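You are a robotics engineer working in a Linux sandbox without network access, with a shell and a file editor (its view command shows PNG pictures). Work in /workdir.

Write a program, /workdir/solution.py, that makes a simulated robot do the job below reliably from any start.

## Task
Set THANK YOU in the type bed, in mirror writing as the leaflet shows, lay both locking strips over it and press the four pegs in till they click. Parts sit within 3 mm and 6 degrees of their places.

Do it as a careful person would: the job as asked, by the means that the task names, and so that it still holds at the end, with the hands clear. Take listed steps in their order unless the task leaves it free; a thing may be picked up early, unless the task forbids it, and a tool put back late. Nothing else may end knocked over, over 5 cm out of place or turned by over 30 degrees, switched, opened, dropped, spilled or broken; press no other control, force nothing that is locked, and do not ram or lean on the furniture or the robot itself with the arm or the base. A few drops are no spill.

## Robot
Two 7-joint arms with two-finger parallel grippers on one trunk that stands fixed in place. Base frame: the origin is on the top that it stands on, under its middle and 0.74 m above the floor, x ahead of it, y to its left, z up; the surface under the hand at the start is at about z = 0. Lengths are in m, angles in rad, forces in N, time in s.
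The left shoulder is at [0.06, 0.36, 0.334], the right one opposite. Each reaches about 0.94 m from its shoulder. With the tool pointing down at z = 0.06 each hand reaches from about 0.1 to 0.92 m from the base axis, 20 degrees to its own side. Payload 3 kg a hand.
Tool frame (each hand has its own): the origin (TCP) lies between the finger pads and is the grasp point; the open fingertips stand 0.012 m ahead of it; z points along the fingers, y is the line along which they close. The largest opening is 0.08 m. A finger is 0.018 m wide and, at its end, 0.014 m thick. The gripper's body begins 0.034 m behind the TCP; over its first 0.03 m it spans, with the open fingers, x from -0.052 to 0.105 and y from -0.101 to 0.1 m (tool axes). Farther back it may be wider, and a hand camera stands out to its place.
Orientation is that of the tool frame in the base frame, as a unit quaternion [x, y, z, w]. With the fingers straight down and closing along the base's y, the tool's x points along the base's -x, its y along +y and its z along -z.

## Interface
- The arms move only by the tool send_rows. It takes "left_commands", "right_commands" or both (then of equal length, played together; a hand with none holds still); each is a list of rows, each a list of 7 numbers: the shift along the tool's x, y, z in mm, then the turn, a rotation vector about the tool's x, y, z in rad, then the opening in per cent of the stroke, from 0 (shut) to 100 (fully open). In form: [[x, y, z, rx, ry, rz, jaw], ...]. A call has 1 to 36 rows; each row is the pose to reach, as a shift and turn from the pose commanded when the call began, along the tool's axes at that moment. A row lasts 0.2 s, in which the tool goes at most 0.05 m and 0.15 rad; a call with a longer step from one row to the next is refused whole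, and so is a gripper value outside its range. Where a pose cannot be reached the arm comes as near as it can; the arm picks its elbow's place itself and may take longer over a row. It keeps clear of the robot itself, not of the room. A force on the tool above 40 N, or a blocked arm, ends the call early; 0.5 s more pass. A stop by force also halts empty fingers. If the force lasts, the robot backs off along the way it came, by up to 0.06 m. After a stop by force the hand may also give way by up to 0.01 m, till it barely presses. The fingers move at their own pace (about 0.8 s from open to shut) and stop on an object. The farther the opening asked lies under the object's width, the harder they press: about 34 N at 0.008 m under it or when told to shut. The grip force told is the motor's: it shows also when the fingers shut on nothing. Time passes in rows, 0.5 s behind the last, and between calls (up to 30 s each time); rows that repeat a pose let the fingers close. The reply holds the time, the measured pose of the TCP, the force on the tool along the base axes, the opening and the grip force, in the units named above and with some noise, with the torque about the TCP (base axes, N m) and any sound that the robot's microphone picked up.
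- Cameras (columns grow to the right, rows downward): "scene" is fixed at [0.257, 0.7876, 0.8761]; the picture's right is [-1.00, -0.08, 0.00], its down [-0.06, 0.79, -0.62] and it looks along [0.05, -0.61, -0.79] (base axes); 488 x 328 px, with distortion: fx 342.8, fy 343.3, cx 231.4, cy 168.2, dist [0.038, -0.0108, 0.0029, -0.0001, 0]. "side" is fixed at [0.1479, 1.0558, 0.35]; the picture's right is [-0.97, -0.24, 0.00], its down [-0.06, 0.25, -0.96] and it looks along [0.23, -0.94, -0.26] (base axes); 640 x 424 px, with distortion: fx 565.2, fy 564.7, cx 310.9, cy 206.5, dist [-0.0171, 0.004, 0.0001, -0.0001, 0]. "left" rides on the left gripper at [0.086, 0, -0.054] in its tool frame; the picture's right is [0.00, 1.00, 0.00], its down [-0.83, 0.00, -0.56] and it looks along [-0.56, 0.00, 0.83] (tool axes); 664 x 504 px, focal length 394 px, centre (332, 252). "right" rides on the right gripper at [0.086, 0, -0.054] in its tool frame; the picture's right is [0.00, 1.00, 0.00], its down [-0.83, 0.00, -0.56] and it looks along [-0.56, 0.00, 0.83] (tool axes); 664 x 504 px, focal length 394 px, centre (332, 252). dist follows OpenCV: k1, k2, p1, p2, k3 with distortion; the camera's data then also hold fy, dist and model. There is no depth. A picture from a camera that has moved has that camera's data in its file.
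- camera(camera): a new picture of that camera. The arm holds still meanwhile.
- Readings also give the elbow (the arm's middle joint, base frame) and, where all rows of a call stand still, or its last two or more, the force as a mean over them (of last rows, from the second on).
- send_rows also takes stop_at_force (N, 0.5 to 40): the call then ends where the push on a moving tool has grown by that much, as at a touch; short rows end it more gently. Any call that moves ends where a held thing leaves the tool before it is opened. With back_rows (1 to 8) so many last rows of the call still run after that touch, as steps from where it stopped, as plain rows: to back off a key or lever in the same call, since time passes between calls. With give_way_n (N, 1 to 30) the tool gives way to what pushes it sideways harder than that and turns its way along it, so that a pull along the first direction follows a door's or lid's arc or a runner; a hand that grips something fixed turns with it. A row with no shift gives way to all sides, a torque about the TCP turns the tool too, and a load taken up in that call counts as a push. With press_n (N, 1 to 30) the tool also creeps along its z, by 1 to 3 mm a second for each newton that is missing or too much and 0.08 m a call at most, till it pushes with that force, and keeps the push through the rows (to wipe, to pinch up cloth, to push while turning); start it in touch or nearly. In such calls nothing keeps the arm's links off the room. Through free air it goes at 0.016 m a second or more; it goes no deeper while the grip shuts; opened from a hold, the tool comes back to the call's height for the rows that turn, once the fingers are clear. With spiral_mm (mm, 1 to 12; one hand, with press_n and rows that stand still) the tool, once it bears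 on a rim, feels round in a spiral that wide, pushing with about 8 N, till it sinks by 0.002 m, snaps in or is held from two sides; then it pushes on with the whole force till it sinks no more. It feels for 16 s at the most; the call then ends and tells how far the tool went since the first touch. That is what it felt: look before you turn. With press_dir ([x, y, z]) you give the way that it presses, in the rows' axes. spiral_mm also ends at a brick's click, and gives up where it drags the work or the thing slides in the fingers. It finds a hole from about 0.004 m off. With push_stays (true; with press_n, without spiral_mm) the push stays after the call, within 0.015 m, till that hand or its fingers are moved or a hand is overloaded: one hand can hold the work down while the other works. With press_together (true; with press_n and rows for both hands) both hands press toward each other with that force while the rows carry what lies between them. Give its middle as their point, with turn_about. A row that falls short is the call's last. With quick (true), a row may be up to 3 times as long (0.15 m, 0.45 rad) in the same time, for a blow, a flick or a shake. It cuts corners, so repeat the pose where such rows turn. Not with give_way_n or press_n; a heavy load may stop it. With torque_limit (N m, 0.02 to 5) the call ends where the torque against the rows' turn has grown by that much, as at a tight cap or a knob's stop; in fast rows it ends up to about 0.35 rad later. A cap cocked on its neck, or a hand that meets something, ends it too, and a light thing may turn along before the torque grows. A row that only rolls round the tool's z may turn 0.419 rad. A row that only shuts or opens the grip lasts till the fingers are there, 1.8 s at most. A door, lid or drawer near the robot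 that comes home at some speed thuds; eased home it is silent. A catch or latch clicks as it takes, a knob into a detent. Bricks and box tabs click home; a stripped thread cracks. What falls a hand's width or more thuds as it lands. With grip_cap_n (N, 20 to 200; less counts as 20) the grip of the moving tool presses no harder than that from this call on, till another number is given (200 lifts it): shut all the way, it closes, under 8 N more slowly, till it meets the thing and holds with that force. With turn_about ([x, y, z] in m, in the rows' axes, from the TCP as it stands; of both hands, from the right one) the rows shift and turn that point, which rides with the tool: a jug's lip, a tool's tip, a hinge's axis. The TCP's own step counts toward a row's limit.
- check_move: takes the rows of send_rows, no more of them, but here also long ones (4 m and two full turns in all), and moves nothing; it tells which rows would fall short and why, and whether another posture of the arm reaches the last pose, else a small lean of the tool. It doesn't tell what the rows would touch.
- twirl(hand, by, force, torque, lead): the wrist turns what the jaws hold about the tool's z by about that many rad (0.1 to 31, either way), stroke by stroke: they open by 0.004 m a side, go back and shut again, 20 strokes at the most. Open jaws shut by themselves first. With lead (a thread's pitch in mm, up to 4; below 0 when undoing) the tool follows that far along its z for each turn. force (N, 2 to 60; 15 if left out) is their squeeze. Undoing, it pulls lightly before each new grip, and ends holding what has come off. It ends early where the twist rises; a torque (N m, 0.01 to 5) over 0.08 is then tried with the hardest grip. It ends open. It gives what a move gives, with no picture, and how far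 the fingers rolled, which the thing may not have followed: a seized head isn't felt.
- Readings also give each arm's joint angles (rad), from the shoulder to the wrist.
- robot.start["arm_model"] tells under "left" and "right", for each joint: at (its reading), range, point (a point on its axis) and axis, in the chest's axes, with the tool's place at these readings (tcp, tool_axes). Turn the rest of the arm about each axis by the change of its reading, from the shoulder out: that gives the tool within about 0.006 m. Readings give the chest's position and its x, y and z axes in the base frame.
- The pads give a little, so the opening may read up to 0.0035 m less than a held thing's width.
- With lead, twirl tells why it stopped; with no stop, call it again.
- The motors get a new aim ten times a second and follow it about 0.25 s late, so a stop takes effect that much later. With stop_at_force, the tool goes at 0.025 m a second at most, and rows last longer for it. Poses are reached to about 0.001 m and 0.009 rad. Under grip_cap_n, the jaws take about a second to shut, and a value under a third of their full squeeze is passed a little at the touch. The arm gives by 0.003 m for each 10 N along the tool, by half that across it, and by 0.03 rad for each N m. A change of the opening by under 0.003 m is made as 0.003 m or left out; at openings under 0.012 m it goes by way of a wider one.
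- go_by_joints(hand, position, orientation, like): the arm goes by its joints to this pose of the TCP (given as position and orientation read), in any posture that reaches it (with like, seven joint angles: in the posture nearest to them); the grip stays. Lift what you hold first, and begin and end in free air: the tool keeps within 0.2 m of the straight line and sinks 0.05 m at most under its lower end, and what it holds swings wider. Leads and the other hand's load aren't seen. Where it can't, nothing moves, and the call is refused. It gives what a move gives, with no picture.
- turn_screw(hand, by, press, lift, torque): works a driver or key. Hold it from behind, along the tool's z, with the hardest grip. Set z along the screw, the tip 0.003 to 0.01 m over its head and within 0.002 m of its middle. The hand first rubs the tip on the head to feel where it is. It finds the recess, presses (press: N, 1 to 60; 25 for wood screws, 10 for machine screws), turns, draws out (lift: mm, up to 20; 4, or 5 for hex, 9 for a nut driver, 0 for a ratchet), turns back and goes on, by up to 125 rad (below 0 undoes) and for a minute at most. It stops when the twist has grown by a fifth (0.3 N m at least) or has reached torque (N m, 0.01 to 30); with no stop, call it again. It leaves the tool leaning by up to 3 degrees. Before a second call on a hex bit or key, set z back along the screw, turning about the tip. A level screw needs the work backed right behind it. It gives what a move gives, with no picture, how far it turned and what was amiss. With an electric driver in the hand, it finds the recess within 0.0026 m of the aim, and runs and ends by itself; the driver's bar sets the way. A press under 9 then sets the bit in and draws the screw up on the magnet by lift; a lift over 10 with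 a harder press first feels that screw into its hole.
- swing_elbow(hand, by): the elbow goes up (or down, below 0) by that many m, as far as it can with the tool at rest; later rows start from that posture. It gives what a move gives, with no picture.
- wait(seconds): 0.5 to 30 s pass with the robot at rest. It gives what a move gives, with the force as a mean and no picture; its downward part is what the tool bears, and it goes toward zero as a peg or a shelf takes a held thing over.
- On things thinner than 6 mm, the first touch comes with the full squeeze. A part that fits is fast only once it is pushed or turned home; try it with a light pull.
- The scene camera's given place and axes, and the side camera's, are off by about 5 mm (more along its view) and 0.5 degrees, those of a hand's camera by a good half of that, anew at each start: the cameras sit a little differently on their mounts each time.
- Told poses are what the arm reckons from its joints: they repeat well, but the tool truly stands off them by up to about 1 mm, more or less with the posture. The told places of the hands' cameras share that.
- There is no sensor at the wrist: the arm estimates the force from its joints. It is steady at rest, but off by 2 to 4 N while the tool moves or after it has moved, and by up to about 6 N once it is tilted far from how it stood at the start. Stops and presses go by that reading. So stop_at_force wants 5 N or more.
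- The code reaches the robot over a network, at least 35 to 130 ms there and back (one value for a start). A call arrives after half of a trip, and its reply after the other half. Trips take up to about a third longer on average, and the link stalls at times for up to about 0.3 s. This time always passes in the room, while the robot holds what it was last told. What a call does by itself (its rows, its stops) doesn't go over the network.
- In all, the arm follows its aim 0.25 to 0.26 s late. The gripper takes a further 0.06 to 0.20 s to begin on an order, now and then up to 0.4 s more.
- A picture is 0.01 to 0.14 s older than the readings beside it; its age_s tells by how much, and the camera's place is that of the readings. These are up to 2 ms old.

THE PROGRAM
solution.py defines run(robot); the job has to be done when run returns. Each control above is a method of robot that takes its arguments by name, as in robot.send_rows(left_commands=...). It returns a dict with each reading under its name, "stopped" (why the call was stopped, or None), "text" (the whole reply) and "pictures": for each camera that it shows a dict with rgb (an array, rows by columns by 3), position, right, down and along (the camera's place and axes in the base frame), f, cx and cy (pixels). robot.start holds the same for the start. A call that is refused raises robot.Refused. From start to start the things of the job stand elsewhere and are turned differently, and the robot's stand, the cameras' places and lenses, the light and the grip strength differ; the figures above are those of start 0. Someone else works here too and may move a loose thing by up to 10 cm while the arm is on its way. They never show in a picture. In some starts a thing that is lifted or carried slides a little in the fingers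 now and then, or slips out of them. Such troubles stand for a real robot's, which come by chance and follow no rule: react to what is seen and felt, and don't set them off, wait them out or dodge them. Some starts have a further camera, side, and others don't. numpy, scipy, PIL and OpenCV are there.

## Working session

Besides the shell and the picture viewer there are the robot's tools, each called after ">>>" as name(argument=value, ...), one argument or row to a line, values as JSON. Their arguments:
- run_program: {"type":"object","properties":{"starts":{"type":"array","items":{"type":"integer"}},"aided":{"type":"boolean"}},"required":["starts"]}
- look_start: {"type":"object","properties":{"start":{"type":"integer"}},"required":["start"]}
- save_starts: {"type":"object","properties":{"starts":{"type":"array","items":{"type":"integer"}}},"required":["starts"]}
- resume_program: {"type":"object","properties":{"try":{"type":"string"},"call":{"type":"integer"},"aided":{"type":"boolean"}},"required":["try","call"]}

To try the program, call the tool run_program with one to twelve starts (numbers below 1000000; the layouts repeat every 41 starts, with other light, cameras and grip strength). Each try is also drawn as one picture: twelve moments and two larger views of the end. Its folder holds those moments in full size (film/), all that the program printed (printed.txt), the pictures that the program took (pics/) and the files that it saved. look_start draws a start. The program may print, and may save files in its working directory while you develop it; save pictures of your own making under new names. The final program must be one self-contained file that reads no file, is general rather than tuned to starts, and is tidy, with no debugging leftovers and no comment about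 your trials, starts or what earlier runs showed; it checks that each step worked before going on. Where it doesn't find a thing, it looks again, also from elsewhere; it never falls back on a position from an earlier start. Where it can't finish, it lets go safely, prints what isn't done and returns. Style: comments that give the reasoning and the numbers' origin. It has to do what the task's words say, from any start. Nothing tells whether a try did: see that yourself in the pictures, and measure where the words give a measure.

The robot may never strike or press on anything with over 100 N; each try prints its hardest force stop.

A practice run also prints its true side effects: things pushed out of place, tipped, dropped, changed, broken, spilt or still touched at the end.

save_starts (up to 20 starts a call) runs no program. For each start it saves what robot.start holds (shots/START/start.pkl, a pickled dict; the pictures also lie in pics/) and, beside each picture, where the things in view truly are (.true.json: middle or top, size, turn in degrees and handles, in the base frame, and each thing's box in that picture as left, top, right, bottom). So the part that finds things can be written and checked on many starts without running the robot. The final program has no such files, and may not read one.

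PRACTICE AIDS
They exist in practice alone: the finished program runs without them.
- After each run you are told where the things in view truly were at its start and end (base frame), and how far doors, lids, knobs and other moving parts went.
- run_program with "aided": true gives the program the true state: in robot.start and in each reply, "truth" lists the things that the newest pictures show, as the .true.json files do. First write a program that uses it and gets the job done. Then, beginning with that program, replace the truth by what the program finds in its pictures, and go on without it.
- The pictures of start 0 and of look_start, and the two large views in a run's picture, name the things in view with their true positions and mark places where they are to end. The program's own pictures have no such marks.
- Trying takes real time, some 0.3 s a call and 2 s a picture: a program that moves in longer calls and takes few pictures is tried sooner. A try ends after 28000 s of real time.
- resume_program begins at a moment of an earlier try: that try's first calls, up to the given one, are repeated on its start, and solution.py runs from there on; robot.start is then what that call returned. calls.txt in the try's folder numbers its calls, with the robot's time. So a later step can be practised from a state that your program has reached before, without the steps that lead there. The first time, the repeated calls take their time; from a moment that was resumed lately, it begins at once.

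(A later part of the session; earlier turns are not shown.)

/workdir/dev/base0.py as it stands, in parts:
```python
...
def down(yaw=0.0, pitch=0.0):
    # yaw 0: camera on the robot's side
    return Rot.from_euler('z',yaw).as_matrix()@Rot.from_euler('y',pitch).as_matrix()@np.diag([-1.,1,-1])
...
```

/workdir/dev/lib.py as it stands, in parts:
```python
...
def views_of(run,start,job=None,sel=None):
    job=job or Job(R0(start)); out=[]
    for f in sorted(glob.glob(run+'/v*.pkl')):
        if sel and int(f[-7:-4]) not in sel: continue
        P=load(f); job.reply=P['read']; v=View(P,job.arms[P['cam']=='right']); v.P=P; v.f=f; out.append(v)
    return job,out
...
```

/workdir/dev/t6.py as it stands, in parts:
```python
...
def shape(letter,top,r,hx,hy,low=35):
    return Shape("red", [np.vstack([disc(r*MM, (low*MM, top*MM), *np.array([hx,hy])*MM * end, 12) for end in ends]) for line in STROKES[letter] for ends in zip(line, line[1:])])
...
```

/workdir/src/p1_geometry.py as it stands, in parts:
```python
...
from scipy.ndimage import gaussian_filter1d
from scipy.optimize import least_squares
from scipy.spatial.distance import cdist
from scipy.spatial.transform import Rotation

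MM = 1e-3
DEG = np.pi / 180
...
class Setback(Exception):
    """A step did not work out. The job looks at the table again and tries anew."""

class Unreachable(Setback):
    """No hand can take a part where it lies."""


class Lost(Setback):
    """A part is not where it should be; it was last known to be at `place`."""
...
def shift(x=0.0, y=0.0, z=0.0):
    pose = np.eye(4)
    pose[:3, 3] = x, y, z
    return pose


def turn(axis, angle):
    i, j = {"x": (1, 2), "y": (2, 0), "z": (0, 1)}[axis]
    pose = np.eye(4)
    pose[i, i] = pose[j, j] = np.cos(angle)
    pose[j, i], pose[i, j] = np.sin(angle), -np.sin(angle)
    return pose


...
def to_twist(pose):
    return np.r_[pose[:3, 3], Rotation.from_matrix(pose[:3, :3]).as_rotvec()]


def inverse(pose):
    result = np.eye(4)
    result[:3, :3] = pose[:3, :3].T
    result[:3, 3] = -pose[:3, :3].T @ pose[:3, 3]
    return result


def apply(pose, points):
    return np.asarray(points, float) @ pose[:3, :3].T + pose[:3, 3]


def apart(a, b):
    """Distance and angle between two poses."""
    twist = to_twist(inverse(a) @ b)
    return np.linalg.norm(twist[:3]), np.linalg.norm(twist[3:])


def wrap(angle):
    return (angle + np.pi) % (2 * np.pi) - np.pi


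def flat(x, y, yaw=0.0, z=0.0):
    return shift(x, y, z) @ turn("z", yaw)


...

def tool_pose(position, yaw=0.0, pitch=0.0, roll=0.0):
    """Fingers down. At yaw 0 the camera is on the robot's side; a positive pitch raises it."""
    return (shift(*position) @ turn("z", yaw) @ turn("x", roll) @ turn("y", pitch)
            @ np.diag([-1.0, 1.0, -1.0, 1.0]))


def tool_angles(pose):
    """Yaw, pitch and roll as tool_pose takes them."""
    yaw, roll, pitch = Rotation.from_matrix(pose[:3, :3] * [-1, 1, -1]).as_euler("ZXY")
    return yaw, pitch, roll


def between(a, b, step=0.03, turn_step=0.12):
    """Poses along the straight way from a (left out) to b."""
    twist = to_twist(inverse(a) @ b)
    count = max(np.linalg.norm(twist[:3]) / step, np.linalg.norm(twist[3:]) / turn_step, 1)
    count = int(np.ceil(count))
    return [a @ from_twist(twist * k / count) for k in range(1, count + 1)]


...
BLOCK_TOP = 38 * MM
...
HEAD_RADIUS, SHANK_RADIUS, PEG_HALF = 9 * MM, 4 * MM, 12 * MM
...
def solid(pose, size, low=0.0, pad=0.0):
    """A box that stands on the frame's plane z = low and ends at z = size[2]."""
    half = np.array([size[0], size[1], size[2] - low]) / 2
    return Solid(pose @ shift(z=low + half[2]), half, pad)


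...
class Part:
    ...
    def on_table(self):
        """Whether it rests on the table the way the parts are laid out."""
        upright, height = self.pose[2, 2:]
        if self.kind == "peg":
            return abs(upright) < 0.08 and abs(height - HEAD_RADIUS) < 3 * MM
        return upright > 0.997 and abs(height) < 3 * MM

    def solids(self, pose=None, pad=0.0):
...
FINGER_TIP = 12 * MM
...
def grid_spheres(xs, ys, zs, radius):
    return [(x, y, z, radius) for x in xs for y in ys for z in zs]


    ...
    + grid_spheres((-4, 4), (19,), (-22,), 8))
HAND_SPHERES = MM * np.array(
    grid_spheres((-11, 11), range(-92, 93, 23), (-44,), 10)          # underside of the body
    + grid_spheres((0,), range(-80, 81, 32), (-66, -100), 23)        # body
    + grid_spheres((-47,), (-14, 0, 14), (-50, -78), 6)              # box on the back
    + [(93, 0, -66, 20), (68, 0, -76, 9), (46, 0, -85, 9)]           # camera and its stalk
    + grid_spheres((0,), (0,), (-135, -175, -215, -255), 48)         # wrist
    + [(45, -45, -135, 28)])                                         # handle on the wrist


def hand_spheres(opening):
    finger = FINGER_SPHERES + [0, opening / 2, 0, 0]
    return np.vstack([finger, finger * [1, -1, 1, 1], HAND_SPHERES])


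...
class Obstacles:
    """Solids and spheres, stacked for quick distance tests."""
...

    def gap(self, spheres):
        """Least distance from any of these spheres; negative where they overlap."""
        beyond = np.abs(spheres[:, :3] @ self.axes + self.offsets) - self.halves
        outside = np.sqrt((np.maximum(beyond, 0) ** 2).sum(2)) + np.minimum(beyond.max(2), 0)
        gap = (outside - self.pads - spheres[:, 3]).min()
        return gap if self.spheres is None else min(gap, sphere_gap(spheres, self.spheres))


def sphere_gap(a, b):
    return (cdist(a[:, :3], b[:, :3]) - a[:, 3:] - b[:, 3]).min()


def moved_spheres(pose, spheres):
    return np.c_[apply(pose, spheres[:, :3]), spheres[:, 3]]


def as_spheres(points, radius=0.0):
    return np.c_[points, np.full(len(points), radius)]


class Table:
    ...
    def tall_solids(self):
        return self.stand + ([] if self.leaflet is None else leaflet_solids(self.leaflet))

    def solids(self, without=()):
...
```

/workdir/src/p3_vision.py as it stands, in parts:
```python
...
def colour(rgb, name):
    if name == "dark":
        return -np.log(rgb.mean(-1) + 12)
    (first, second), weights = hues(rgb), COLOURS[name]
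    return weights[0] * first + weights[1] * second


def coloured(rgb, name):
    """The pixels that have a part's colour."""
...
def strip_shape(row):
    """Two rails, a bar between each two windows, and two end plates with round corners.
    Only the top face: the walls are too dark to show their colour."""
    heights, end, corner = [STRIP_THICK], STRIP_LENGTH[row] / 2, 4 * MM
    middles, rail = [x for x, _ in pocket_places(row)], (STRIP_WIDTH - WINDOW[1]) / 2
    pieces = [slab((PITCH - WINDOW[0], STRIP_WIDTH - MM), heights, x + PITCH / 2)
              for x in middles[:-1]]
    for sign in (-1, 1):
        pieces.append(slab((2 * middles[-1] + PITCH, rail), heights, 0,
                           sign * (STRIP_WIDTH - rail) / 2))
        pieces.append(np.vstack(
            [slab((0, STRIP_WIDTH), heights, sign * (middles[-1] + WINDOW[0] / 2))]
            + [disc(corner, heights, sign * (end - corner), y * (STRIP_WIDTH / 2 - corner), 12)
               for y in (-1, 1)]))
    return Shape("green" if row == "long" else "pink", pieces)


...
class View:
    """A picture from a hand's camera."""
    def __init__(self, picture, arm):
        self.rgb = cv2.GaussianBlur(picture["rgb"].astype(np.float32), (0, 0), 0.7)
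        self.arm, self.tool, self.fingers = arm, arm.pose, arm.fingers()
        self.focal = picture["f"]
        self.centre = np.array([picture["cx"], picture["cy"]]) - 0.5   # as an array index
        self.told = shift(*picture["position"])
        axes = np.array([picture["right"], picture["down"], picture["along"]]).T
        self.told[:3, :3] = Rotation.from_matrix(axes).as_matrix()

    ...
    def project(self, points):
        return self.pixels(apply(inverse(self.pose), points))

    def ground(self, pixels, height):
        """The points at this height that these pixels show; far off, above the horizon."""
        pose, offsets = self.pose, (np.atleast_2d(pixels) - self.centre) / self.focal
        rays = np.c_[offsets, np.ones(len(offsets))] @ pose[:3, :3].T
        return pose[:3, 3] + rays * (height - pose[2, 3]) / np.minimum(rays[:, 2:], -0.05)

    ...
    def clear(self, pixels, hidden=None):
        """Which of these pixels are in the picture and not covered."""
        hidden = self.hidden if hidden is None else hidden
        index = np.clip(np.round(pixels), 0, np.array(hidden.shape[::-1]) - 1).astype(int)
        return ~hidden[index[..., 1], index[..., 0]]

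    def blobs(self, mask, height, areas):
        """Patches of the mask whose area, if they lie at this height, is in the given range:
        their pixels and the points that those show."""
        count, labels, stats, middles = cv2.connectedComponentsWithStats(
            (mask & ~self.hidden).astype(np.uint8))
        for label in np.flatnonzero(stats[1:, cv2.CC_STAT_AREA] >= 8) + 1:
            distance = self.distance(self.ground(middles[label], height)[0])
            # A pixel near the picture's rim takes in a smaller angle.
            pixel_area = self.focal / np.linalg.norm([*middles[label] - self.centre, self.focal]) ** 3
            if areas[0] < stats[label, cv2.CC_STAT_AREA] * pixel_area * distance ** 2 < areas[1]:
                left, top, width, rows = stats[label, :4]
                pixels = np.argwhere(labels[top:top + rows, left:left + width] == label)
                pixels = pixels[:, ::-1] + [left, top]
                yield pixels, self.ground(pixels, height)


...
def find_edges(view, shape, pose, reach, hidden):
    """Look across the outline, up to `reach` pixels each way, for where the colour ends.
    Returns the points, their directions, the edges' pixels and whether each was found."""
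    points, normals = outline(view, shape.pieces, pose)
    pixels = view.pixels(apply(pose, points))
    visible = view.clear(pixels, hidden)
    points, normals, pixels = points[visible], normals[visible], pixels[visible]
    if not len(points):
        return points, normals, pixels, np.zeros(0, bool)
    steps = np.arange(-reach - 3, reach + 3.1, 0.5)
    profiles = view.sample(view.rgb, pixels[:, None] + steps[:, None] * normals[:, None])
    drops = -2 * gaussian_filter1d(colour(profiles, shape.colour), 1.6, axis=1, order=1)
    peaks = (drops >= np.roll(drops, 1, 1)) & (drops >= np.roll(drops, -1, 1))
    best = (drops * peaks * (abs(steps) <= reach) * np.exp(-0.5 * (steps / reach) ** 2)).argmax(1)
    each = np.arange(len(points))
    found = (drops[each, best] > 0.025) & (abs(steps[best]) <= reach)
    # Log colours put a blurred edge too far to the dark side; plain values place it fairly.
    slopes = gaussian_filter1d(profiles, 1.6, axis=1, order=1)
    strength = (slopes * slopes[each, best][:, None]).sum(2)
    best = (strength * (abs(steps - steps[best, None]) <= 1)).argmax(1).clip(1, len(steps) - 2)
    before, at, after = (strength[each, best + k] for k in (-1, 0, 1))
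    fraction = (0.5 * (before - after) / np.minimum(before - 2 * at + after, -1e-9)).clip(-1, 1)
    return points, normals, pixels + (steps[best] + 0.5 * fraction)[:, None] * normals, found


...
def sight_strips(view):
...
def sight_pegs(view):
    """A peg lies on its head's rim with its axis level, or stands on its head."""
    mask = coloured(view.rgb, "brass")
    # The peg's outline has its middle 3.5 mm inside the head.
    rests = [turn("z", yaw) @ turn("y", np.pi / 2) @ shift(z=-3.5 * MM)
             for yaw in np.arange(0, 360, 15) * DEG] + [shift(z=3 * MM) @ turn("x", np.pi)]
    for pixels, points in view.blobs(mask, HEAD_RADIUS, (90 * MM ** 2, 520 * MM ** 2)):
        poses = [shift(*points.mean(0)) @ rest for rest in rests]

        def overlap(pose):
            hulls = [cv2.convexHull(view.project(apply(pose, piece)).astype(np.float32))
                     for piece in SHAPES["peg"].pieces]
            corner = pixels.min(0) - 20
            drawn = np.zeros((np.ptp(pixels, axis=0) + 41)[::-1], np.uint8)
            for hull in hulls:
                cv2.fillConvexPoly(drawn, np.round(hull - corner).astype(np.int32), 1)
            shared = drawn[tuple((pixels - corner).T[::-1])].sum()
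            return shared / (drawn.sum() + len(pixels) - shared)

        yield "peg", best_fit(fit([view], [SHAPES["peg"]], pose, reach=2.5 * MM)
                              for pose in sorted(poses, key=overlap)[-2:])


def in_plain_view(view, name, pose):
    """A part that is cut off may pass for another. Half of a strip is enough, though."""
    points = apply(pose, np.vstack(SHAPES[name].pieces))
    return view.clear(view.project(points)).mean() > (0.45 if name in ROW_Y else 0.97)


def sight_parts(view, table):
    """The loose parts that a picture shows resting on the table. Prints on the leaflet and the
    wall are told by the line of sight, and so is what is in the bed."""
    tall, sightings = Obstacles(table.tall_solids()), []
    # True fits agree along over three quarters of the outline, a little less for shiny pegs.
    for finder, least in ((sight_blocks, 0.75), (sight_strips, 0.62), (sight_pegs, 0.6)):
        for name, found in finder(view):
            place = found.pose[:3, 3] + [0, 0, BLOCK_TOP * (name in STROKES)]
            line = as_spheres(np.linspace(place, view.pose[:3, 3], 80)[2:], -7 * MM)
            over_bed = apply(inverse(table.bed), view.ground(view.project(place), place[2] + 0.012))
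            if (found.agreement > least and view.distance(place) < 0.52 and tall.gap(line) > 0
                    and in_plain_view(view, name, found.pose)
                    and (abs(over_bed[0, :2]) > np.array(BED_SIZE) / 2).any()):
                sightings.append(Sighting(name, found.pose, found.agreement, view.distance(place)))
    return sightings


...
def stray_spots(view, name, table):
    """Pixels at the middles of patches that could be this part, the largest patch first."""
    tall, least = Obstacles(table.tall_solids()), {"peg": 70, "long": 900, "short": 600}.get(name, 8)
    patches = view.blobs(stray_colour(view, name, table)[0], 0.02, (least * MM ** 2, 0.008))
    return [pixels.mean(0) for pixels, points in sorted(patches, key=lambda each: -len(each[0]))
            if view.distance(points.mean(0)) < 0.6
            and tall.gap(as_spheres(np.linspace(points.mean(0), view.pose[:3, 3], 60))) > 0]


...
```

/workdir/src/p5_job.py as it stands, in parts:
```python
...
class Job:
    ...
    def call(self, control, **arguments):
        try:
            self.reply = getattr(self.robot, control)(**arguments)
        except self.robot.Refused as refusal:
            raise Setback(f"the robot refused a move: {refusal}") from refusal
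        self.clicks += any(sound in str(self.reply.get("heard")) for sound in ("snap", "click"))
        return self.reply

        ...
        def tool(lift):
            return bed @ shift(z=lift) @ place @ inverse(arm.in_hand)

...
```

```bash
cd /workdir; cp -r src /workdir/dev/src_v020; cat > src/p2_arm.py <<'E'


# ---------------------------------------------------------------- one arm

class Kinematics:
    """An arm's joints, from the robot's own arm model."""

    # Kept from the joints' ends, in rad; the elbow is close to its end in all near work.
    MARGIN = np.array([0.1, 0.1, 0.1, 0.03, 0.1, 0.1, 0.08])
    # How far each joint moves the hand or its load at most, in m for each rad.
    LEVERS = np.array([0.7, 0.7, 0.6, 0.55, 0.25, 0.25, 0.25])

    def __init__(self, model, chest):
        self.zero = np.array(model["at"])
        self.low, self.high = np.array(model["range"]).T + [self.MARGIN, -self.MARGIN]
        self.low[3] = 0.75   # with less bend at the elbow the arm is stretched and not exact
        self.points = apply(chest, model["point"])
        self.axes = np.array(model["axis"]) @ chest[:3, :3].T
        self.axes /= np.linalg.norm(self.axes, axis=1, keepdims=True)
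        self.cross = np.array([np.cross(np.eye(3), axis) for axis in self.axes])
        self.tool = shift(*model["tcp"])
        self.tool[:3, :3] = Rotation.from_matrix(np.array(model["tool_axes"]).T).as_matrix()
        self.tool = chest @ self.tool
        self.shoulder = self.points[0]
        # The left arm's readings count the other way round the upright axes.
        self.sense = np.sign(self.axes[0, 2])

    def forward(self, joints):
        """The tool's pose, and a point and the direction of each joint's axis."""
        change = (joints - self.zero)[:, None, None]
        links = np.tile(np.eye(4), (8, 1, 1))
        links[1:, :3, :3] += (np.sin(change) * self.cross
                              + (1 - np.cos(change)) * (self.cross @ self.cross))
        links[1:, :3, 3] = self.points - (links[1:, :3, :3] @ self.points[..., None])[..., 0]
        for k in range(2, 8):
            links[k] = links[k - 1] @ links[k]
        points = (links[:7, :3, :3] @ self.points[..., None])[..., 0] + links[:7, :3, 3]
        axes = (links[:7, :3, :3] @ self.axes[..., None])[..., 0]
        return links[7] @ self.tool, points, axes

    def solve(self, joints, goal, moving=1):
        """Joints for this pose, found from the given ones by least joint motion, or None."""
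        last = np.inf
        for _ in range(25):
            pose, points, axes = self.forward(joints)
            error = np.concatenate([goal[:3, 3] - pose[:3, 3],
                                    cv2.Rodrigues(goal[:3, :3] @ pose[:3, :3].T)[0][:, 0]])
            size = np.linalg.norm(error)
            if size < 5e-4:
                return joints
            if abs(size - last) < 0.01 * size:
                break
            jacobian = np.vstack([np.cross(axes, pose[:3, 3] - points).T, axes.T]) * moving
            step = jacobian.T @ np.linalg.solve(jacobian @ jacobian.T + 1e-4 * np.eye(6), error)
            joints = (joints + step / max(1.0, np.abs(step).max() / 0.5)).clip(self.low, self.high)
            last = size
        return None

    def trace(self, joints, goal):
        """The joints after rows along the straight way to the goal, or None. The robot follows
        rows with the least joint motion too."""
        for pose in between(self.forward(joints)[0], goal, 0.06, 0.3):
            joints = self.solve(joints, pose)
            if joints is None:
                break
        return joints

    def polar(self, pose):
        """Bearing and radius from the shoulder, and the tool's twist against that bearing,
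        counted as the last joint has it."""
        x, y = pose[:2, 3] - self.shoulder[:2]
        bearing, middle = np.arctan2(y, x), self.sense * (self.low[6] + self.high[6]) / 2
        yaw = np.arctan2(-pose[1, 0] - pose[0, 1], pose[1, 1] - pose[0, 0])
        return bearing, np.hypot(x, y), wrap(yaw - bearing + middle) - middle

    def from_polar(self, bearing, radius, height, twist=0.0):
        x, y = self.shoulder[:2] + radius * np.array([np.cos(bearing), np.sin(bearing)])
        return tool_pose((x, y, height), bearing + twist)

    def postures(self, goal, swung=False):
        """Joints for this pose: with the elbow upright, and if asked also swung to the sides."""
        bearing, _, twist = self.polar(goal)
        # A half-bent arm at the goal's bearing and twist is near every working posture.
        bent = np.array([self.sense * bearing, 0, 0, 2.3, 0, 0.84, -self.sense * twist])
        tries = [(bent, (1, 1, 0, 1, 1, 1, 1))]
        if swung:
            tries += [(bent + [elbow, 0.6, -elbow, 0, wrist, 0, -wrist], 1)
                      for elbow in (0.6, -0.6, 1.3, -1.3) for wrist in (0, 1.6, -1.6)]
        solutions = (self.solve(start.clip(self.low, self.high), goal, moving)
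                     for start, moving in tries)
        return (joints for joints in solutions if joints is not None)

    def line(self, a, b, step=0.03):
        """Postures from a to b, all joints moving evenly, with the hand at most a step apart."""
        return np.linspace(a, b, int(abs(b - a) @ self.LEVERS / step) + 2)

    def waypoints(self, a, b):
        """Postures that may lead round something between two postures: above and behind each,
        folded up at its bearing, and random ones. The seed only makes a plan repeatable."""
        found = []
        for joints in (a, b):
            pose = self.forward(joints)[0]
            bearing, _, twist = self.polar(pose)
            found += [self.trace(joints, shift(z=up) @ pose) for up in (0.04, 0.1, 0.2, 0.32)]
            found.append(self.trace(joints, pose @ shift(z=-0.07)))
            for radius, height in ((0.4, 0.18), (0.35, 0.34), (0.5, 0.2), (0.32, 0.55)):
                found += self.postures(self.from_polar(bearing, radius, height, twist))
        random = np.random.default_rng(0)
        scatter = random.normal((0, -0.25, 0, 0, 0, 0.25, 0), (0.4, 0.3, 0.2, 0.3, 0.3, 0.3, 0.5), (30, 7))
        return ([joints for joints in found if joints is not None],
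                (np.linspace(a, b, 30) + scatter).clip(self.low, self.high))

    def spheres(self, joints, hand):
        """Spheres round the shoulder and upper arm (5), the elbow and forearm (8), and the hand."""
        pose, points, axes = self.forward(joints)
        shoulder, upper, elbow, wrist = points[1], points[2], points[3], points[5]
        centres = [shoulder + s * axes[1] for s in (-0.07, 0.07)]
        centres += [shoulder + s * (upper - shoulder) for s in (0.25, 0.5, 0.75)]
        centres += [elbow + s * axes[3] for s in (-0.06, 0.06)]
        centres += [wrist - s * self.sense * axes[4] for s in (0.1, 0.2, 0.3)]
        centres += [wrist + s * axes[5] for s in (-0.03, 0.03, 0.075)]
        return np.vstack([as_spheres(centres, 0.06), moved_spheres(pose, hand)])

    def gap(self, obstacles, joints, hand):
        """Clearance of hand and arm from the obstacles, and of the hand from its own upper arm."""
        spheres = self.spheres(joints, hand)
        return min(obstacles.gap(spheres[4:]), sphere_gap(spheres[13:], spheres[:5]))


ARM_GAP = 0.04       # kept between the two arms; the robot itself stops them at about 0.02 m


class Arm:
    """Plans and commands the moves of one arm, and keeps track of what it holds.

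    Rows swing the elbow sideways bit by bit, and the robot does not keep it off the room. So rows
    are used only for short straight moves, and all longer ways go by joints.
    """

    def __init__(self, job, side):
        self.job, self.side = job, side
        start = job.robot.start
        chest = shift(*start["chest position"])
        chest[:3, :3] = np.array(start["chest axes"]).T
        self.model = Kinematics(start["arm_model"][side], chest)
        self.outward = 1 if side == "left" else -1   # the sign of y on its own side
        self.opening = self.width                    # as last asked for
        self.mount = np.eye(4)   # the camera's true place, seen from its told place
        self.bed = None          # the bed's pose as this arm reckons it
        self.held = None         # the part in the fingers
        self.grasp = None        # how it was taken
        self.in_hand = None      # and its pose in the tool frame
        self.failed = []         # tool poses that did not work in the present step

    def read(self, name):
        return np.array(self.job.reply[f"{self.side}_{name}"], float)

    @property
    def other(self):
        return next(arm for arm in self.job.arms if arm is not self)

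    @property
    def pose(self):
        pose = shift(*self.read("position"))
        pose[:3, :3] = Rotation.from_quat(self.read("orientation")).as_matrix()
        return pose

    @property
    def joints(self):
        return self.read("joint angles")

    @property
    def width(self):
        return float(self.read("grip_width"))

    def has_failed(self, tool):
        return any(np.linalg.norm(tool[:3, 3] - pose[:3, 3]) < 0.01 and apart(tool, pose)[1] < 0.1
                   for pose in self.failed)

    def strain(self, tool):
        """Lower for the poses that the arm takes with ease."""
        bearing, radius, twist = self.model.polar(tool)
        return 3 * lean(tool) + 0.1 * abs(twist) + 0.1 * abs(bearing) + abs(radius - 0.45)

    # -- commands

    def rows(self, poses):
        """Rows count from the measured pose, so each call makes up for the lag of the last."""
        origin, jaw = inverse(self.pose), float(np.clip(self.opening / 0.08 * 100, 0, 100))
        twists = [to_twist(origin @ pose) for pose in poses]
        return {f"{self.side}_commands": [[*(twist[:3] / MM).tolist(), *twist[3:].tolist(), jaw]
                                          for twist in twists]}

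    def allows(self, poses):
        """Ask the robot whether it would get through these poses."""
        try:
            answer = self.job.robot.check_move(**self.rows(poses))
        except self.job.robot.Refused:
            return False
        return f"{self.side} hand would fall short" not in answer

    def command(self, control, **arguments):
        """Make a move and see that the load is still there. Returns why it stopped early, or None."""
        stopped = self.job.call(control, **arguments)["stopped"]
        if self.held and not self.holds(self.grasp):
            part, self.held, place = self.held, None, self.pose[:3, 3]
            if place[2] < 0.09:   # it may have come to rest close by
                self.move(shift(z=0.04) @ self.pose)
            raise Lost(part, place, f"slipped out of the {self.side} hand")
        return stopped

    def send(self, poses, **options):
        """Run through these poses, one a row. Returns why the arm stopped early, or None."""
        # 20 rows turn less than half a turn, so their rotation vectors do not flip.
        for first in range(0, len(poses), 20):
            batch = poses[first:first + 20]
            lead_in = between(self.pose, batch[0], 0.045, 0.145)[:-1]
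            if len(lead_in) > 1:
                return "it fell short"
            if stopped := self.command("send_rows", **self.rows(lead_in + batch), **options):
                return stopped
        return None

    def move(self, goal, step=0.03, **options):
        """Straight to the goal, and one row more to settle."""
        return self.send(between(self.pose, goal, step) + [goal], **options)

    def settle(self, goal):
        """Friction in the joints leaves up to 1 mm; nudging halves that."""
        for _ in range(3):
            distance, angle = apart(self.pose, goal)
            if distance < 0.35 * MM and angle < 0.006:
                break
            self.move(goal)

    def swing(self, joints):
        """Move all joints evenly to this posture."""
        # The robot wants the tool within 0.2 m of a straight line; legs of 1.2 rad keep it so.
        legs = int(abs(joints - self.joints)[:6].max() / 1.2) + 1
        for end in np.linspace(self.joints, joints, legs + 1)[1:]:
            poses = [self.model.forward(each)[0] for each in self.model.line(self.joints, end)[1:]]
            goal = poses[-1]
            try:
                stopped = self.command(
                    "go_by_joints", hand=self.side, position=goal[:3, 3].tolist(), like=end.tolist(),
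                    orientation=Rotation.from_matrix(goal[:3, :3]).as_quat().tolist())
            except Refusal:   # in tight places only rows will do
                stopped = self.send(poses) if self.allows(poses[:20]) else "the robot refused"
            distance, angle = apart(self.pose, goal)
            if stopped or distance > 0.01 or angle > 0.05:
                raise Setback(f"the {self.side} hand did not get there: {stopped or 'it fell short'}")

    def set_jaw(self, opening):
        self.opening = opening
        self.send([self.pose] * 2)

    def holds(self, grasp):
        """The pads give, so the opening reads up to 3.5 mm under the part's width.
        In a skew grasp the part may turn to a narrower side."""
        least = 3 * MM if grasp.hold == "skew" else grasp.width - 4 * MM
        return least < self.width < grasp.width + 3 * MM

    def grip(self, part, grasp, in_hand):
        """Shut the jaws; returns whether they stopped at the part's width."""
        opening = self.opening
        self.set_jaw(0.0)
        if not self.holds(grasp):
            self.set_jaw(opening)
            return False
        # The pads have turned the part square to them and pushed it to the middle.
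        x, _, z, _, swivel, _ = to_twist(in_hand @ grasp.tool)
        self.in_hand = shift(x, 0, z) @ turn("y", swivel) @ inverse(grasp.tool)
        self.held, self.grasp = part, grasp
        return True

    def release(self, opening=None):
        """Open the jaws. A force on the tool halts them; then the hand eases off and tries again."""
        self.held, opening = None, opening or self.grasp.opening
        for _ in range(3):
            self.set_jaw(opening)
            if self.width > opening - 3.5 * MM:
                break
            self.move(shift(z=MM) @ self.pose)

    def look(self):
        picture = self.job.robot.camera(camera=self.side)["pictures"][self.side]
        return View(picture, self)

    # -- clearance

    def fingers(self):
        """The fingers as convex pieces in the base frame."""
        pad = slab((18 * MM, 15 * MM), (-5 * MM, FINGER_TIP), 0, 7 * MM)
        stem = np.vstack([slab((19 * MM, 13 * MM), [-3 * MM], 0, 9 * MM),
                          slab((24 * MM, 20 * MM), [-36 * MM], 0, 19 * MM)])
        return [apply(self.pose, (piece + [0, self.width / 2, 0]) * [1, sign, 1])
                for piece in (pad, stem) for sign in (-1, 1)]

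    def hand(self):
        """Spheres of the hand and its load, in the tool frame."""
        spheres = hand_spheres(self.width)
        if self.held is None:
            return spheres
        return np.vstack([spheres, as_spheres(apply(self.in_hand, self.held.points()))])

    def spheres(self):
        """The whole arm as it stands."""
        return self.model.spheres(self.joints, self.hand())

    def travel_obstacles(self, spheres=None):
        # Unseen or moved parts are allowed for by a slab over the whole table, a block high.
        slab = solid(np.eye(4), (4.0, 4.0, BLOCK_TOP), -1.0)
        return Obstacles(self.job.table.solids(without=[self.held, self.other.held]) + [slab],
                         spheres)

    def posture(self, obstacles, goal, then=None, swung=False):
        """Joints for the goal, from which rows can go on to `then`, with the arm 5 mm clear at
        both; None if there are none. The hand itself is the caller's concern."""
        for joints in self.model.postures(goal, swung):
            ends = [joints] if then is None else [joints, self.model.trace(joints, then)]
            if all(end is not None and self.model.gap(obstacles, end, WRIST_SPHERES) > 5 * MM
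                   for end in ends):
                return joints
        return None

    # -- routes

    def route(self, final, obstacles):
        """The postures to pass on a free way to the final one, or None."""
        model, hand = self.model, self.hand()
        plain, scattered = model.waypoints(self.joints, final)
        stops = np.array([self.joints, final, *plain, *scattered])
        tight = [(model.forward(end)[0][:3, 3], model.gap(obstacles, end, hand)) for end in stops[:2]]

        def surcharge(a, b):
            """A leg needs 12 mm of room and is better with 30 mm. Ends that are tighter than
            that are left and reached at a widening gap."""
            line, extra = model.line(a, b), 0
            for joints in np.roll(line, len(line) // 2, axis=0):
                place, gap = model.forward(joints)[0][:3, 3], model.gap(obstacles, joints, hand)
                widening = min(room - 1.5 * MM + (0.08 if room > 0 else 0.5) * np.linalg.norm(place - end)
                               for end, room in tight)
                if gap < min(12 * MM, widening):
                    return np.inf
                if gap < min(30 * MM, widening):
                    extra = 2
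            return extra

        # A leg costs its time, counted in rad, with 0.6 for starting and stopping. Only the legs
        # of the shortest way are tested, until one way has passed whole.
        costs, tested = cdist(stops, stops, "chebyshev") + 0.6, set()
        costs[-len(scattered):] += 1
        while True:
            lengths, onward = dijkstra(costs.T, indices=1, return_predecessors=True)
            if np.isinf(lengths[0]):
                return None
            way = [0]
            while way[-1] != 1:
                way.append(onward[way[-1]])
            leg = next((leg for leg in zip(way, way[1:]) if leg not in tested), None)
            if leg is None:
                return stops[way[1:]]
            tested.add(leg)
            costs[leg] += surcharge(*stops[list(leg)])

    def travel(self, goal, then=None, keep_free=None, make_room=True):
        """Go to a pose in free air, from which rows are to go on to the pose `then`. The other
        arm first makes room, also round the spheres of keep_free."""
        model, obstacles, hand = self.model, self.travel_obstacles(), self.hand()
        try:
            final = self.posture(obstacles, goal, then, swung=True)
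            way = None if final is None else self.route(final, obstacles)
            if way is not None and make_room:
                corners = [self.joints, *way] + ([] if then is None else [model.trace(final, then)])
                swept = np.vstack([model.spheres(joints, hand) for a, b in zip(corners, corners[1:])
                                   for joints in model.line(a, b, 0.08)[1:]]
                                  + ([] if keep_free is None else [keep_free]))
                if sphere_gap(swept, self.other.spheres()) < ARM_GAP:
                    self.other.park(swept)
            if way is None or not self.pass_other(final):
                raise Setback(f"the {self.side} hand has no free way to {goal[:3, 3].round(2)}")
            if then is not None and not self.allows([goal, then]):
                raise Setback(f"the {self.side} hand may not go to {then[:3, 3].round(2)}")
        except Lost:
            raise
        except Setback:
            self.failed += [goal] if then is None else [goal, then]
            raise

    def pass_other(self, final):
        """Take a way that leads past the other arm; returns whether there was one."""
        way = self.route(final, self.travel_obstacles(self.other.spheres() + [0, 0, 0, 0.01]))
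        for joints in [] if way is None else way:
            self.swing(joints)
        return way is not None

    def park(self, keep_free=None):
        """Fold the arm up near its own shoulder, as clear of the given spheres as it can be."""
        present = self.other.spheres()
        keep_free = present if keep_free is None else np.vstack([keep_free, present])
        obstacles, hand, choices = self.travel_obstacles(), self.hand(), []
        for height, bearing in itertools.product((0.42, 0.25), (35, 0, 70, -30, 100, -55, 125)):
            goal = self.model.from_polar(self.outward * bearing * DEG, 0.33, height)
            for joints in self.model.postures(goal):
                if self.model.gap(obstacles, joints, hand) > 0.025:
                    room = sphere_gap(self.model.spheres(joints, hand), keep_free)
                    choices.append((min(round(room, 2), 2 * ARM_GAP), joints))
        for _, joints in sorted(choices, key=lambda choice: -choice[0])[:4]:
            if abs(joints - self.joints).max() < 0.15 or self.pass_other(joints):
                return
E
python - <<'E'
import re
p='/workdir/src/p1_geometry.py'; s=open(p).read()
s=s.replace('''from scipy.optimize import least_squares
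''','''from scipy.optimize import least_squares
from scipy.sparse.csgraph import dijkstra
''')
s=s.replace('''class Unreachable(Setback):''','''class Refusal(Setback):
    """The robot did not take a command."""


class Unreachable(Setback):''')
s=s.replace('''def tool_pose(position, yaw=0.0, pitch=0.0, roll=0.0):
    """Fingers down. At yaw 0 the camera is on the robot's side; a positive pitch raises it."""
    return (shift(*position) @ turn("z", yaw) @ turn("x", roll) @ turn("y", pitch)
            @ np.diag([-1.0, 1.0, -1.0, 1.0]))


def tool_angles(pose):
    """Yaw, pitch and roll as tool_pose takes them."""
    yaw, roll, pitch = Rotation.from_matrix(pose[:3, :3] * [-1, 1, -1]).as_euler("ZXY")
    return yaw, pitch, roll
''','''def tool_pose(position, yaw=0.0, pitch=0.0):
    """Fingers down. At yaw 0 the camera is on the robot's side; a positive pitch raises it."""
    return shift(*position) @ turn("z", yaw) @ turn("y", pitch) @ np.diag([-1.0, 1.0, -1.0, 1.0])


def lean(tool):
    """The angle by which the fingers are off straight down."""
    return np.arccos(np.clip(-tool[2, 2], -1, 1))
''')
s=s.replace('''HAND_SPHERES = MM * np.array(
    grid_spheres((-11, 11), range(-92, 93, 23), (-44,), 10)          # underside of the body
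    + grid_spheres((0,), range(-80, 81, 32), (-66, -100), 23)        # body
    + grid_spheres((-47,), (-14, 0, 14), (-50, -78), 6)              # box on the back
    + [(93, 0, -66, 20), (68, 0, -76, 9), (46, 0, -85, 9)]           # camera and its stalk
    + grid_spheres((0,), (0,), (-135, -175, -215, -255), 48)         # wrist
    + [(45, -45, -135, 28)])                                         # handle on the wrist
''','''WRIST_SPHERES = MM * np.array(grid_spheres((0,), (0,), (-135, -175, -215, -255), 48))
HAND_SPHERES = np.vstack([WRIST_SPHERES, MM * np.array(
    grid_spheres((-11, 11), range(-92, 93, 23), (-44,), 10)          # underside of the body
    + grid_spheres((0,), range(-80, 81, 32), (-66, -100), 23)        # body
    + grid_spheres((-47,), (-14, 0, 14), (-50, -78), 6)              # box on the back
    + [(93, 0, -66, 20), (68, 0, -76, 9), (46, 0, -85, 9)]           # camera and its stalk
    + [(45, -45, -135, 28)])])                                       # handle on the wrist
''')
s=s.replace('''    def gap(self, spheres):
        """Least distance from any of these spheres; negative where they overlap."""
        beyond = np.abs(spheres[:, :3] @ self.axes + self.offsets) - self.halves
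        outside = np.sqrt((np.maximum(beyond, 0) ** 2).sum(2)) + np.minimum(beyond.max(2), 0)
        gap = (outside - self.pads - spheres[:, 3]).min()
        return gap if self.spheres is None else min(gap, sphere_gap(spheres, self.spheres))
''','''    def distances(self, points):
        """From each point to the nearest obstacle; negative inside one."""
        beyond = np.abs(points @ self.axes + self.offsets) - self.halves
        outside = np.sqrt((np.maximum(beyond, 0) ** 2).sum(2)) + np.minimum(beyond.max(2), 0)
        nearest = (outside - self.pads).min(0)
        if self.spheres is None:
            return nearest
        return np.minimum(nearest, (cdist(points, self.spheres[:, :3]) - self.spheres[:, 3]).min(1))

    def gap(self, spheres):
        return (self.distances(spheres[:, :3]) - spheres[:, 3]).min()

    def let_see(self, eye, points):
        """Which of the points have a free line of sight. The obstacles are drawn 7 mm too large."""
        lines = np.linspace(np.atleast_2d(points), eye, 30)[1:]
        return (self.distances(lines.reshape(-1, 3)).reshape(len(lines), -1) > -7 * MM).all(0)
''')
open(p,'w').write(s)
E
grep -n "tool_angles\|LOOK_DOWN" src/*.py dev/*.py | cut -c1-140
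```

```text
src/p1_geometry.py:236:LOOK_DOWN = np.arctan2(0.5633, 0.8263)  # the pitch at which the camera looks straight down
src/p5_job.py:37:        aimed = arm.model.polar(tool_pose(place, np.arctan2(y, x), LOOK_DOWN - slant - 0.1))
dev/feas.py:26:                txt+=arm.side[0]+{'top':'','skew':'SKEW'}.get(g.hold,g.hold[0].upper())+(f'{tool_angles(tool)[1]/DEG:+.0f}' i
dev/pr.py:21:    d=p[:2,3]-ped; b=np.arctan2(d[1],d[0]); yaw,pitch,_=tool_angles(p)
dev/tail_collect.py:16:        print(p, v and (v.arm.side, np.degrees(tool_angles(v.tool)).round(), v.arm.joints), job.reply['time_s'], roun
dev/tail_x.py:16:        print(a[:3, 3], b[:3, 3], np.degrees(tool_angles(b)).round(), len(poses) - 28, {k: v for k, v in r.items() if k not
```

```bash
cd /workdir; sed -i 's/np.linspace(np.atleast_2d(points), eye, 30)\[1:\]/np.linspace(np.atleast_2d(points), eye, 60)[2:]/' src/p1_geometry.py
python - <<'E'
p='/workdir/src/p3_vision.py'; s=open(p).read()
s=s.replace('''    drops = -2 * gaussian_filter1d(colour(profiles, shape.colour), 1.6, axis=1, order=1)
''','''    amounts = colour(profiles, shape.colour)
    if shape.colour in ("green", "pink"):   # a strip's walls differ from its top by shade alone
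        amounts *= profiles.mean(2) / 130
    drops = -2 * gaussian_filter1d(amounts, 1.6, axis=1, order=1)
''')
s=s.replace('''    Only the top face: the walls are too dark to show their colour."""''','''    Only the top face: the walls lie in the shade."""''')
s=s.replace('''        self.arm, self.tool, self.fingers = arm, arm.pose, arm.fingers()
''','''        self.arm, self.tool, self.fingers = arm, arm.pose, arm.fingers()
        self.links = np.vstack([arm.spheres()[:7], arm.other.spheres()])   # what may be in the way
''')
s=s.replace('''    def blobs(self, mask, height, areas):''','''    def shows(self, spots, table):
        """On which of these spots of the table a part would be in plain view."""
        eye = self.pose[:3, 3]
        corners = spots[:, None] + slab((0.04, 0.04), (0, BLOCK_TOP))
        distances = np.linalg.norm(eye - spots, axis=1)
        return (self.clear(self.project(corners)).all(1) & (distances < min(0.5, 1.5 * eye[2]))
                & Obstacles(table.tall_solids(), self.links).let_see(eye, spots + [0, 0, 0.01]))

    def blobs(self, mask, height, areas):''')
s=s.replace('''    """A peg lies on its head's rim with its axis level, or stands on its head."""
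    mask = coloured(view.rgb, "brass")
    # The peg's outline has its middle 3.5 mm inside the head.
    rests = [turn("z", yaw) @ turn("y", np.pi / 2) @ shift(z=-3.5 * MM)
             for yaw in np.arange(0, 360, 15) * DEG] + [shift(z=3 * MM) @ turn("x", np.pi)]
    for pixels, points in view.blobs(mask, HEAD_RADIUS, (90 * MM ** 2, 520 * MM ** 2)):
        poses = [shift(*points.mean(0)) @ rest for rest in rests]
''','''    """A peg lies on its head's rim with its axis level, or stands on either end."""
    rests = [flat(0, 0, yaw * DEG, HEAD_RADIUS) @ turn("y", np.pi / 2) for yaw in range(0, 360, 15)]
    rests += [shift(z=PEG_HALF) @ turn("x", over) for over in (0, np.pi)]
    # The peg's outline has its middle 3.5 mm inside the head.
    middles = [apply(rest, (0, 0, 3.5 * MM)) for rest in rests]
    for pixels, _ in view.blobs(coloured(view.rgb, "brass"), HEAD_RADIUS, (90 * MM ** 2, 520 * MM ** 2)):
        poses = [shift(*view.ground(pixels.mean(0), middle[2])[0] - middle) @ rest
                 for rest, middle in zip(rests, middles)]
''')
s=s.replace('''            line = as_spheres(np.linspace(place, view.pose[:3, 3], 80)[2:], -7 * MM)
''','')
s=s.replace('''            if (found.agreement > least and view.distance(place) < 0.52 and tall.gap(line) > 0
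                    and in_plain_view(view, name, found.pose)
''','''            if (found.agreement > least and view.distance(place) < 0.52
                    and tall.let_see(view.pose[:3, 3], place) and in_plain_view(view, name, found.pose)
''')
s=s.replace('''            if view.distance(points.mean(0)) < 0.6
            and tall.gap(as_spheres(np.linspace(points.mean(0), view.pose[:3, 3], 60))) > 0]''','''            if view.distance(points.mean(0)) < 0.6 and tall.let_see(view.pose[:3, 3], points.mean(0))]''')
open(p,'w').write(s)
p='/workdir/src/p1_geometry.py'; s=open(p).read()
s=s.replace('''        if self.kind == "peg":
            return abs(upright) < 0.08 and abs(height - HEAD_RADIUS) < 3 * MM
        return upright > 0.997 and abs(height) < 3 * MM
''','''        if self.kind != "peg":
            return upright > 0.997 and abs(height) < 3 * MM
        if abs(upright) > 0.997:
            return abs(height - PEG_HALF) < 3 * MM
        return abs(upright) < 0.08 and abs(height - HEAD_RADIUS) < 3 * MM
''')
s=s.replace('''        """Whether it rests on the table the way the parts are laid out."""''','''        """Whether it rests on the table in one of the ways that a single picture can tell."""''')
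open(p,'w').write(s)
E
cat > /tmp/a.py <<'E'
exec(open('dev/lib.py').read())
src_old=open('dev/src_v020/p3_vision.py').read()
old=dict(globals()); exec(src_old,old)
for run in ['019_start3','020_start0','020_start1','020_start19','020_start38']:
    job,V=views_of('runs/'+run,int(run.split('start')[1])); R=[]
    for v in V:
        v.arm.mount=v.P['mount']
        if v.P['tag'] in('set_part','meeting','resting') or v.P['held']: continue
        a=list(sight_strips(v)); b=list(old['sight_strips'](v))
        for (n,f),(_,g) in zip(a,b):
            if max(f.agreement,g.agreement)>0.45 and f.seen>100: R.append(f"{v.f[-7:-4]}{n[0]} d{v.distance(f.pose[:3,3]):.2f} {g.agreement:.2f}>{f.agreement:.2f} ({apart(f.pose,g.pose)[0]*1e3:.1f})")
    print(run,'; '.join(R))
E
python /tmp/a.py
```

```text
019_start3 001l d0.48 0.78>0.93 (0.3); 001s d0.57 0.68>0.93 (3.9); 002l d0.74 0.79>0.95 (1.0); 002s d0.60 0.71>1.00 (0.4); 002s d0.63 0.46>0.43 (13.3); 003l d0.39 0.79>0.91 (0.3); 003s d0.33 0.80>0.87 (0.0); 004s d0.25 0.50>0.51 (0.7); 005l d0.37 0.67>0.97 (0.2); 005s d0.34 0.66>0.74 (0.1); 006s d0.25 0.51>0.83 (0.3); 007s d0.23 0.58>0.65 (0.3); 010s d0.46 0.48>1.00 (0.2); 011l d0.44 0.97>1.00 (0.3); 011s d0.39 0.92>1.00 (0.1); 012l d0.50 0.68>1.00 (1.8); 012s d0.44 0.56>0.82 (2.7); 013l d0.41 0.92>1.00 (0.1); 024s d0.31 0.47>0.58 (20.7); 027s d0.19 0.33>0.89 (1.9); 036l d0.15 0.71>0.80 (0.1); 046l d0.20 0.95>0.95 (0.0); 047l d0.23 0.49>0.98 (0.3); 057l d0.15 0.91>0.97 (0.1); 061s d0.13 0.91>0.96 (0.0)
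020_start0 001s d0.54 0.73>0.98 (0.2); 002l d0.95 0.69>0.86 (8.7); 002s d0.70 0.51>0.57 (2.7); 003l d0.44 0.88>0.79 (0.2); 003s d0.35 0.82>0.94 (0.1); 004s d0.27 0.54>0.94 (8.6); 005s d0.35 0.67>0.74 (0.1); 006s d0.27 0.56>0.62 (0.0); 007l d0.41 0.74>0.90 (0.2); 010s d0.46 0.52>0.77 (0.1); 011s d0.38 0.96>1.00 (0.1); 012s d0.45 0.51>0.83 (0.1); 013l d0.39 0.97>1.00 (0.1); 018s d0.29 0.41>0.96 (51.2); 022l d0.21 0.73>0.94 (0.2); 042l d0.26 0.95>0.96 (0.2); 052s d0.31 0.74>0.94 (0.1); 053l d0.19 0.89>0.98 (0.1); 056s d0.23 0.60>0.70 (1.6); 057s d0.15 0.81>0.97 (0.0)
020_start1 001s d0.53 0.73>0.79 (0.0); 001s d0.72 0.34>0.48 (13.2); 002l d0.88 0.77>0.95 (0.1); 002s d0.70 0.59>0.61 (9.0); 003s d0.35 0.54>0.67 (1.4); 005s d0.35 0.56>0.65 (0.1); 007s d0.29 0.47>0.75 (0.6); 011s d0.41 0.81>1.00 (0.1); 013l d0.39 1.00>1.00 (0.0); 013s d0.44 0.71>0.80 (0.0); 014l d0.25 0.89>0.90 (0.2); 031s d0.21 0.77>0.99 (0.2); 035s d0.40 0.83>0.98 (0.1); 037s d0.20 0.77>0.93 (0.1); 038s d0.21 0.56>0.94 (0.1); 039s d0.24 0.69>0.94 (0.2); 040l d0.37 0.93>0.99 (0.4); 040s d0.24 0.59>0.97 (0.1); 041l d0.32 0.60>0.74 (21.1); 041s d0.21 0.71>0.99 (0.0); 042l d0.39 1.00>1.00 (0.0); 042s d0.44 0.72>0.82 (0.0); 052s d0.20 0.36>1.00 (31.0); 068l d0.15 0.93>0.95 (0.1); 072s d0.14 0.87>0.98 (0.1)
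020_start19 001l d0.52 0.89>1.00 (0.4); 001s d0.56 0.76>0.78 (0.0); 001s d0.92 0.47>0.52 (0.1); 002l d0.74 0.53>0.90 (5.0); 002s d0.69 0.59>0.56 (7.7); 003s d0.39 0.44>0.55 (0.3); 005l d0.33 0.58>0.77 (0.4); 005s d0.37 0.41>0.57 (11.5); 006l d0.37 0.72>0.99 (0.4); 008l d0.33 0.72>0.88 (0.3); 008s d0.37 0.37>0.79 (10.4); 010s d0.41 0.71>1.00 (0.3); 011l d0.46 0.88>1.00 (0.2); 012l d0.44 0.86>0.99 (0.2); 012s d0.46 0.74>0.76 (0.0); 027l d0.31 0.66>0.91 (0.3); 049s d0.36 0.51>0.83 (5.5); 050l d0.18 0.76>0.89 (0.1); 051l d0.16 0.94>0.95 (0.0); 053l d0.18 0.67>0.76 (0.2); 057s d0.15 0.51>0.78 (0.2); 058s d0.31 0.84>1.00 (0.1); 059s d0.21 0.66>0.94 (0.2); 060s d0.15 0.53>0.77 (0.3); 061s d0.31 0.77>0.99 (0.2); 062s d0.21 0.68>0.94 (0.1); 063s d0.15 0.41>0.65 (0.5); 064s d0.31 0.79>0.99 (0.1); 065s d0.21 0.69>0.95 (0.1); 066s d0.15 0.39>0.63 (0.6); 067s d0.31 0.79>0.98 (0.1); 068s d0.21 0.68>0.95 (0.1); 069s d0.15 0.41>0.65 (0.6); 070s d0.31 0.78>0.99 (0.2); 071s d0.21 0.69>0.95 (0.1); 072s d0.15 0.52>0.67 (0.1); 073s d0.31 0.77>0.98 (0.2); 074s d0.21 0.68>0.94 (0.1); 075s d0.15 0.44>0.63 (0.1); 076s d0.31 0.79>0.99 (0.2); 077s d0.21 0.69>0.94 (0.1); 078s d0.15 0.47>0.71 (0.2); 079s d0.36 0.50>0.61 (3.3); 081s d0.40 0.75>1.00 (0.3); 083s d0.46 0.71>0.75 (0.0); 084s d0.15 0.45>0.63 (0.1); 085s d0.31 0.77>0.99 (0.2); 086s d0.21 0.66>0.93 (0.2); 087s d0.15 0.41>0.70 (0.4); 088s d0.31 0.78>0.99 (0.2); 089s d0.21 0.68>0.95 (0.1); 090s d0.15 0.57>0.81 (0.1)
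020_start38 001s d0.64 0.72>0.90 (0.7); 002l d0.91 0.70>0.78 (8.1); 002s d0.57 0.72>0.93 (0.2); 003s d0.34 0.65>0.81 (0.2); 004s d0.27 0.49>0.86 (0.3); 006s d0.35 0.54>0.69 (0.0); 007s d0.25 0.49>0.69 (0.5); 008s d0.23 0.35>0.64 (2.5); 010s d0.46 0.64>0.75 (0.1); 011s d0.38 0.87>0.94 (0.0); 012l d0.43 0.90>1.00 (0.2); 013l d0.49 0.68>0.89 (0.6); 014l d0.41 0.95>1.00 (0.2); 017l d0.26 0.55>0.90 (0.9); 068l d0.15 0.86>0.85 (0.0); 071s d0.22 0.37>0.74 (30.1); 072s d0.19 0.69>0.86 (0.3); 115s d0.42 0.29>0.45 (3.9); 116s d0.46 0.38>0.45 (0.9)
```

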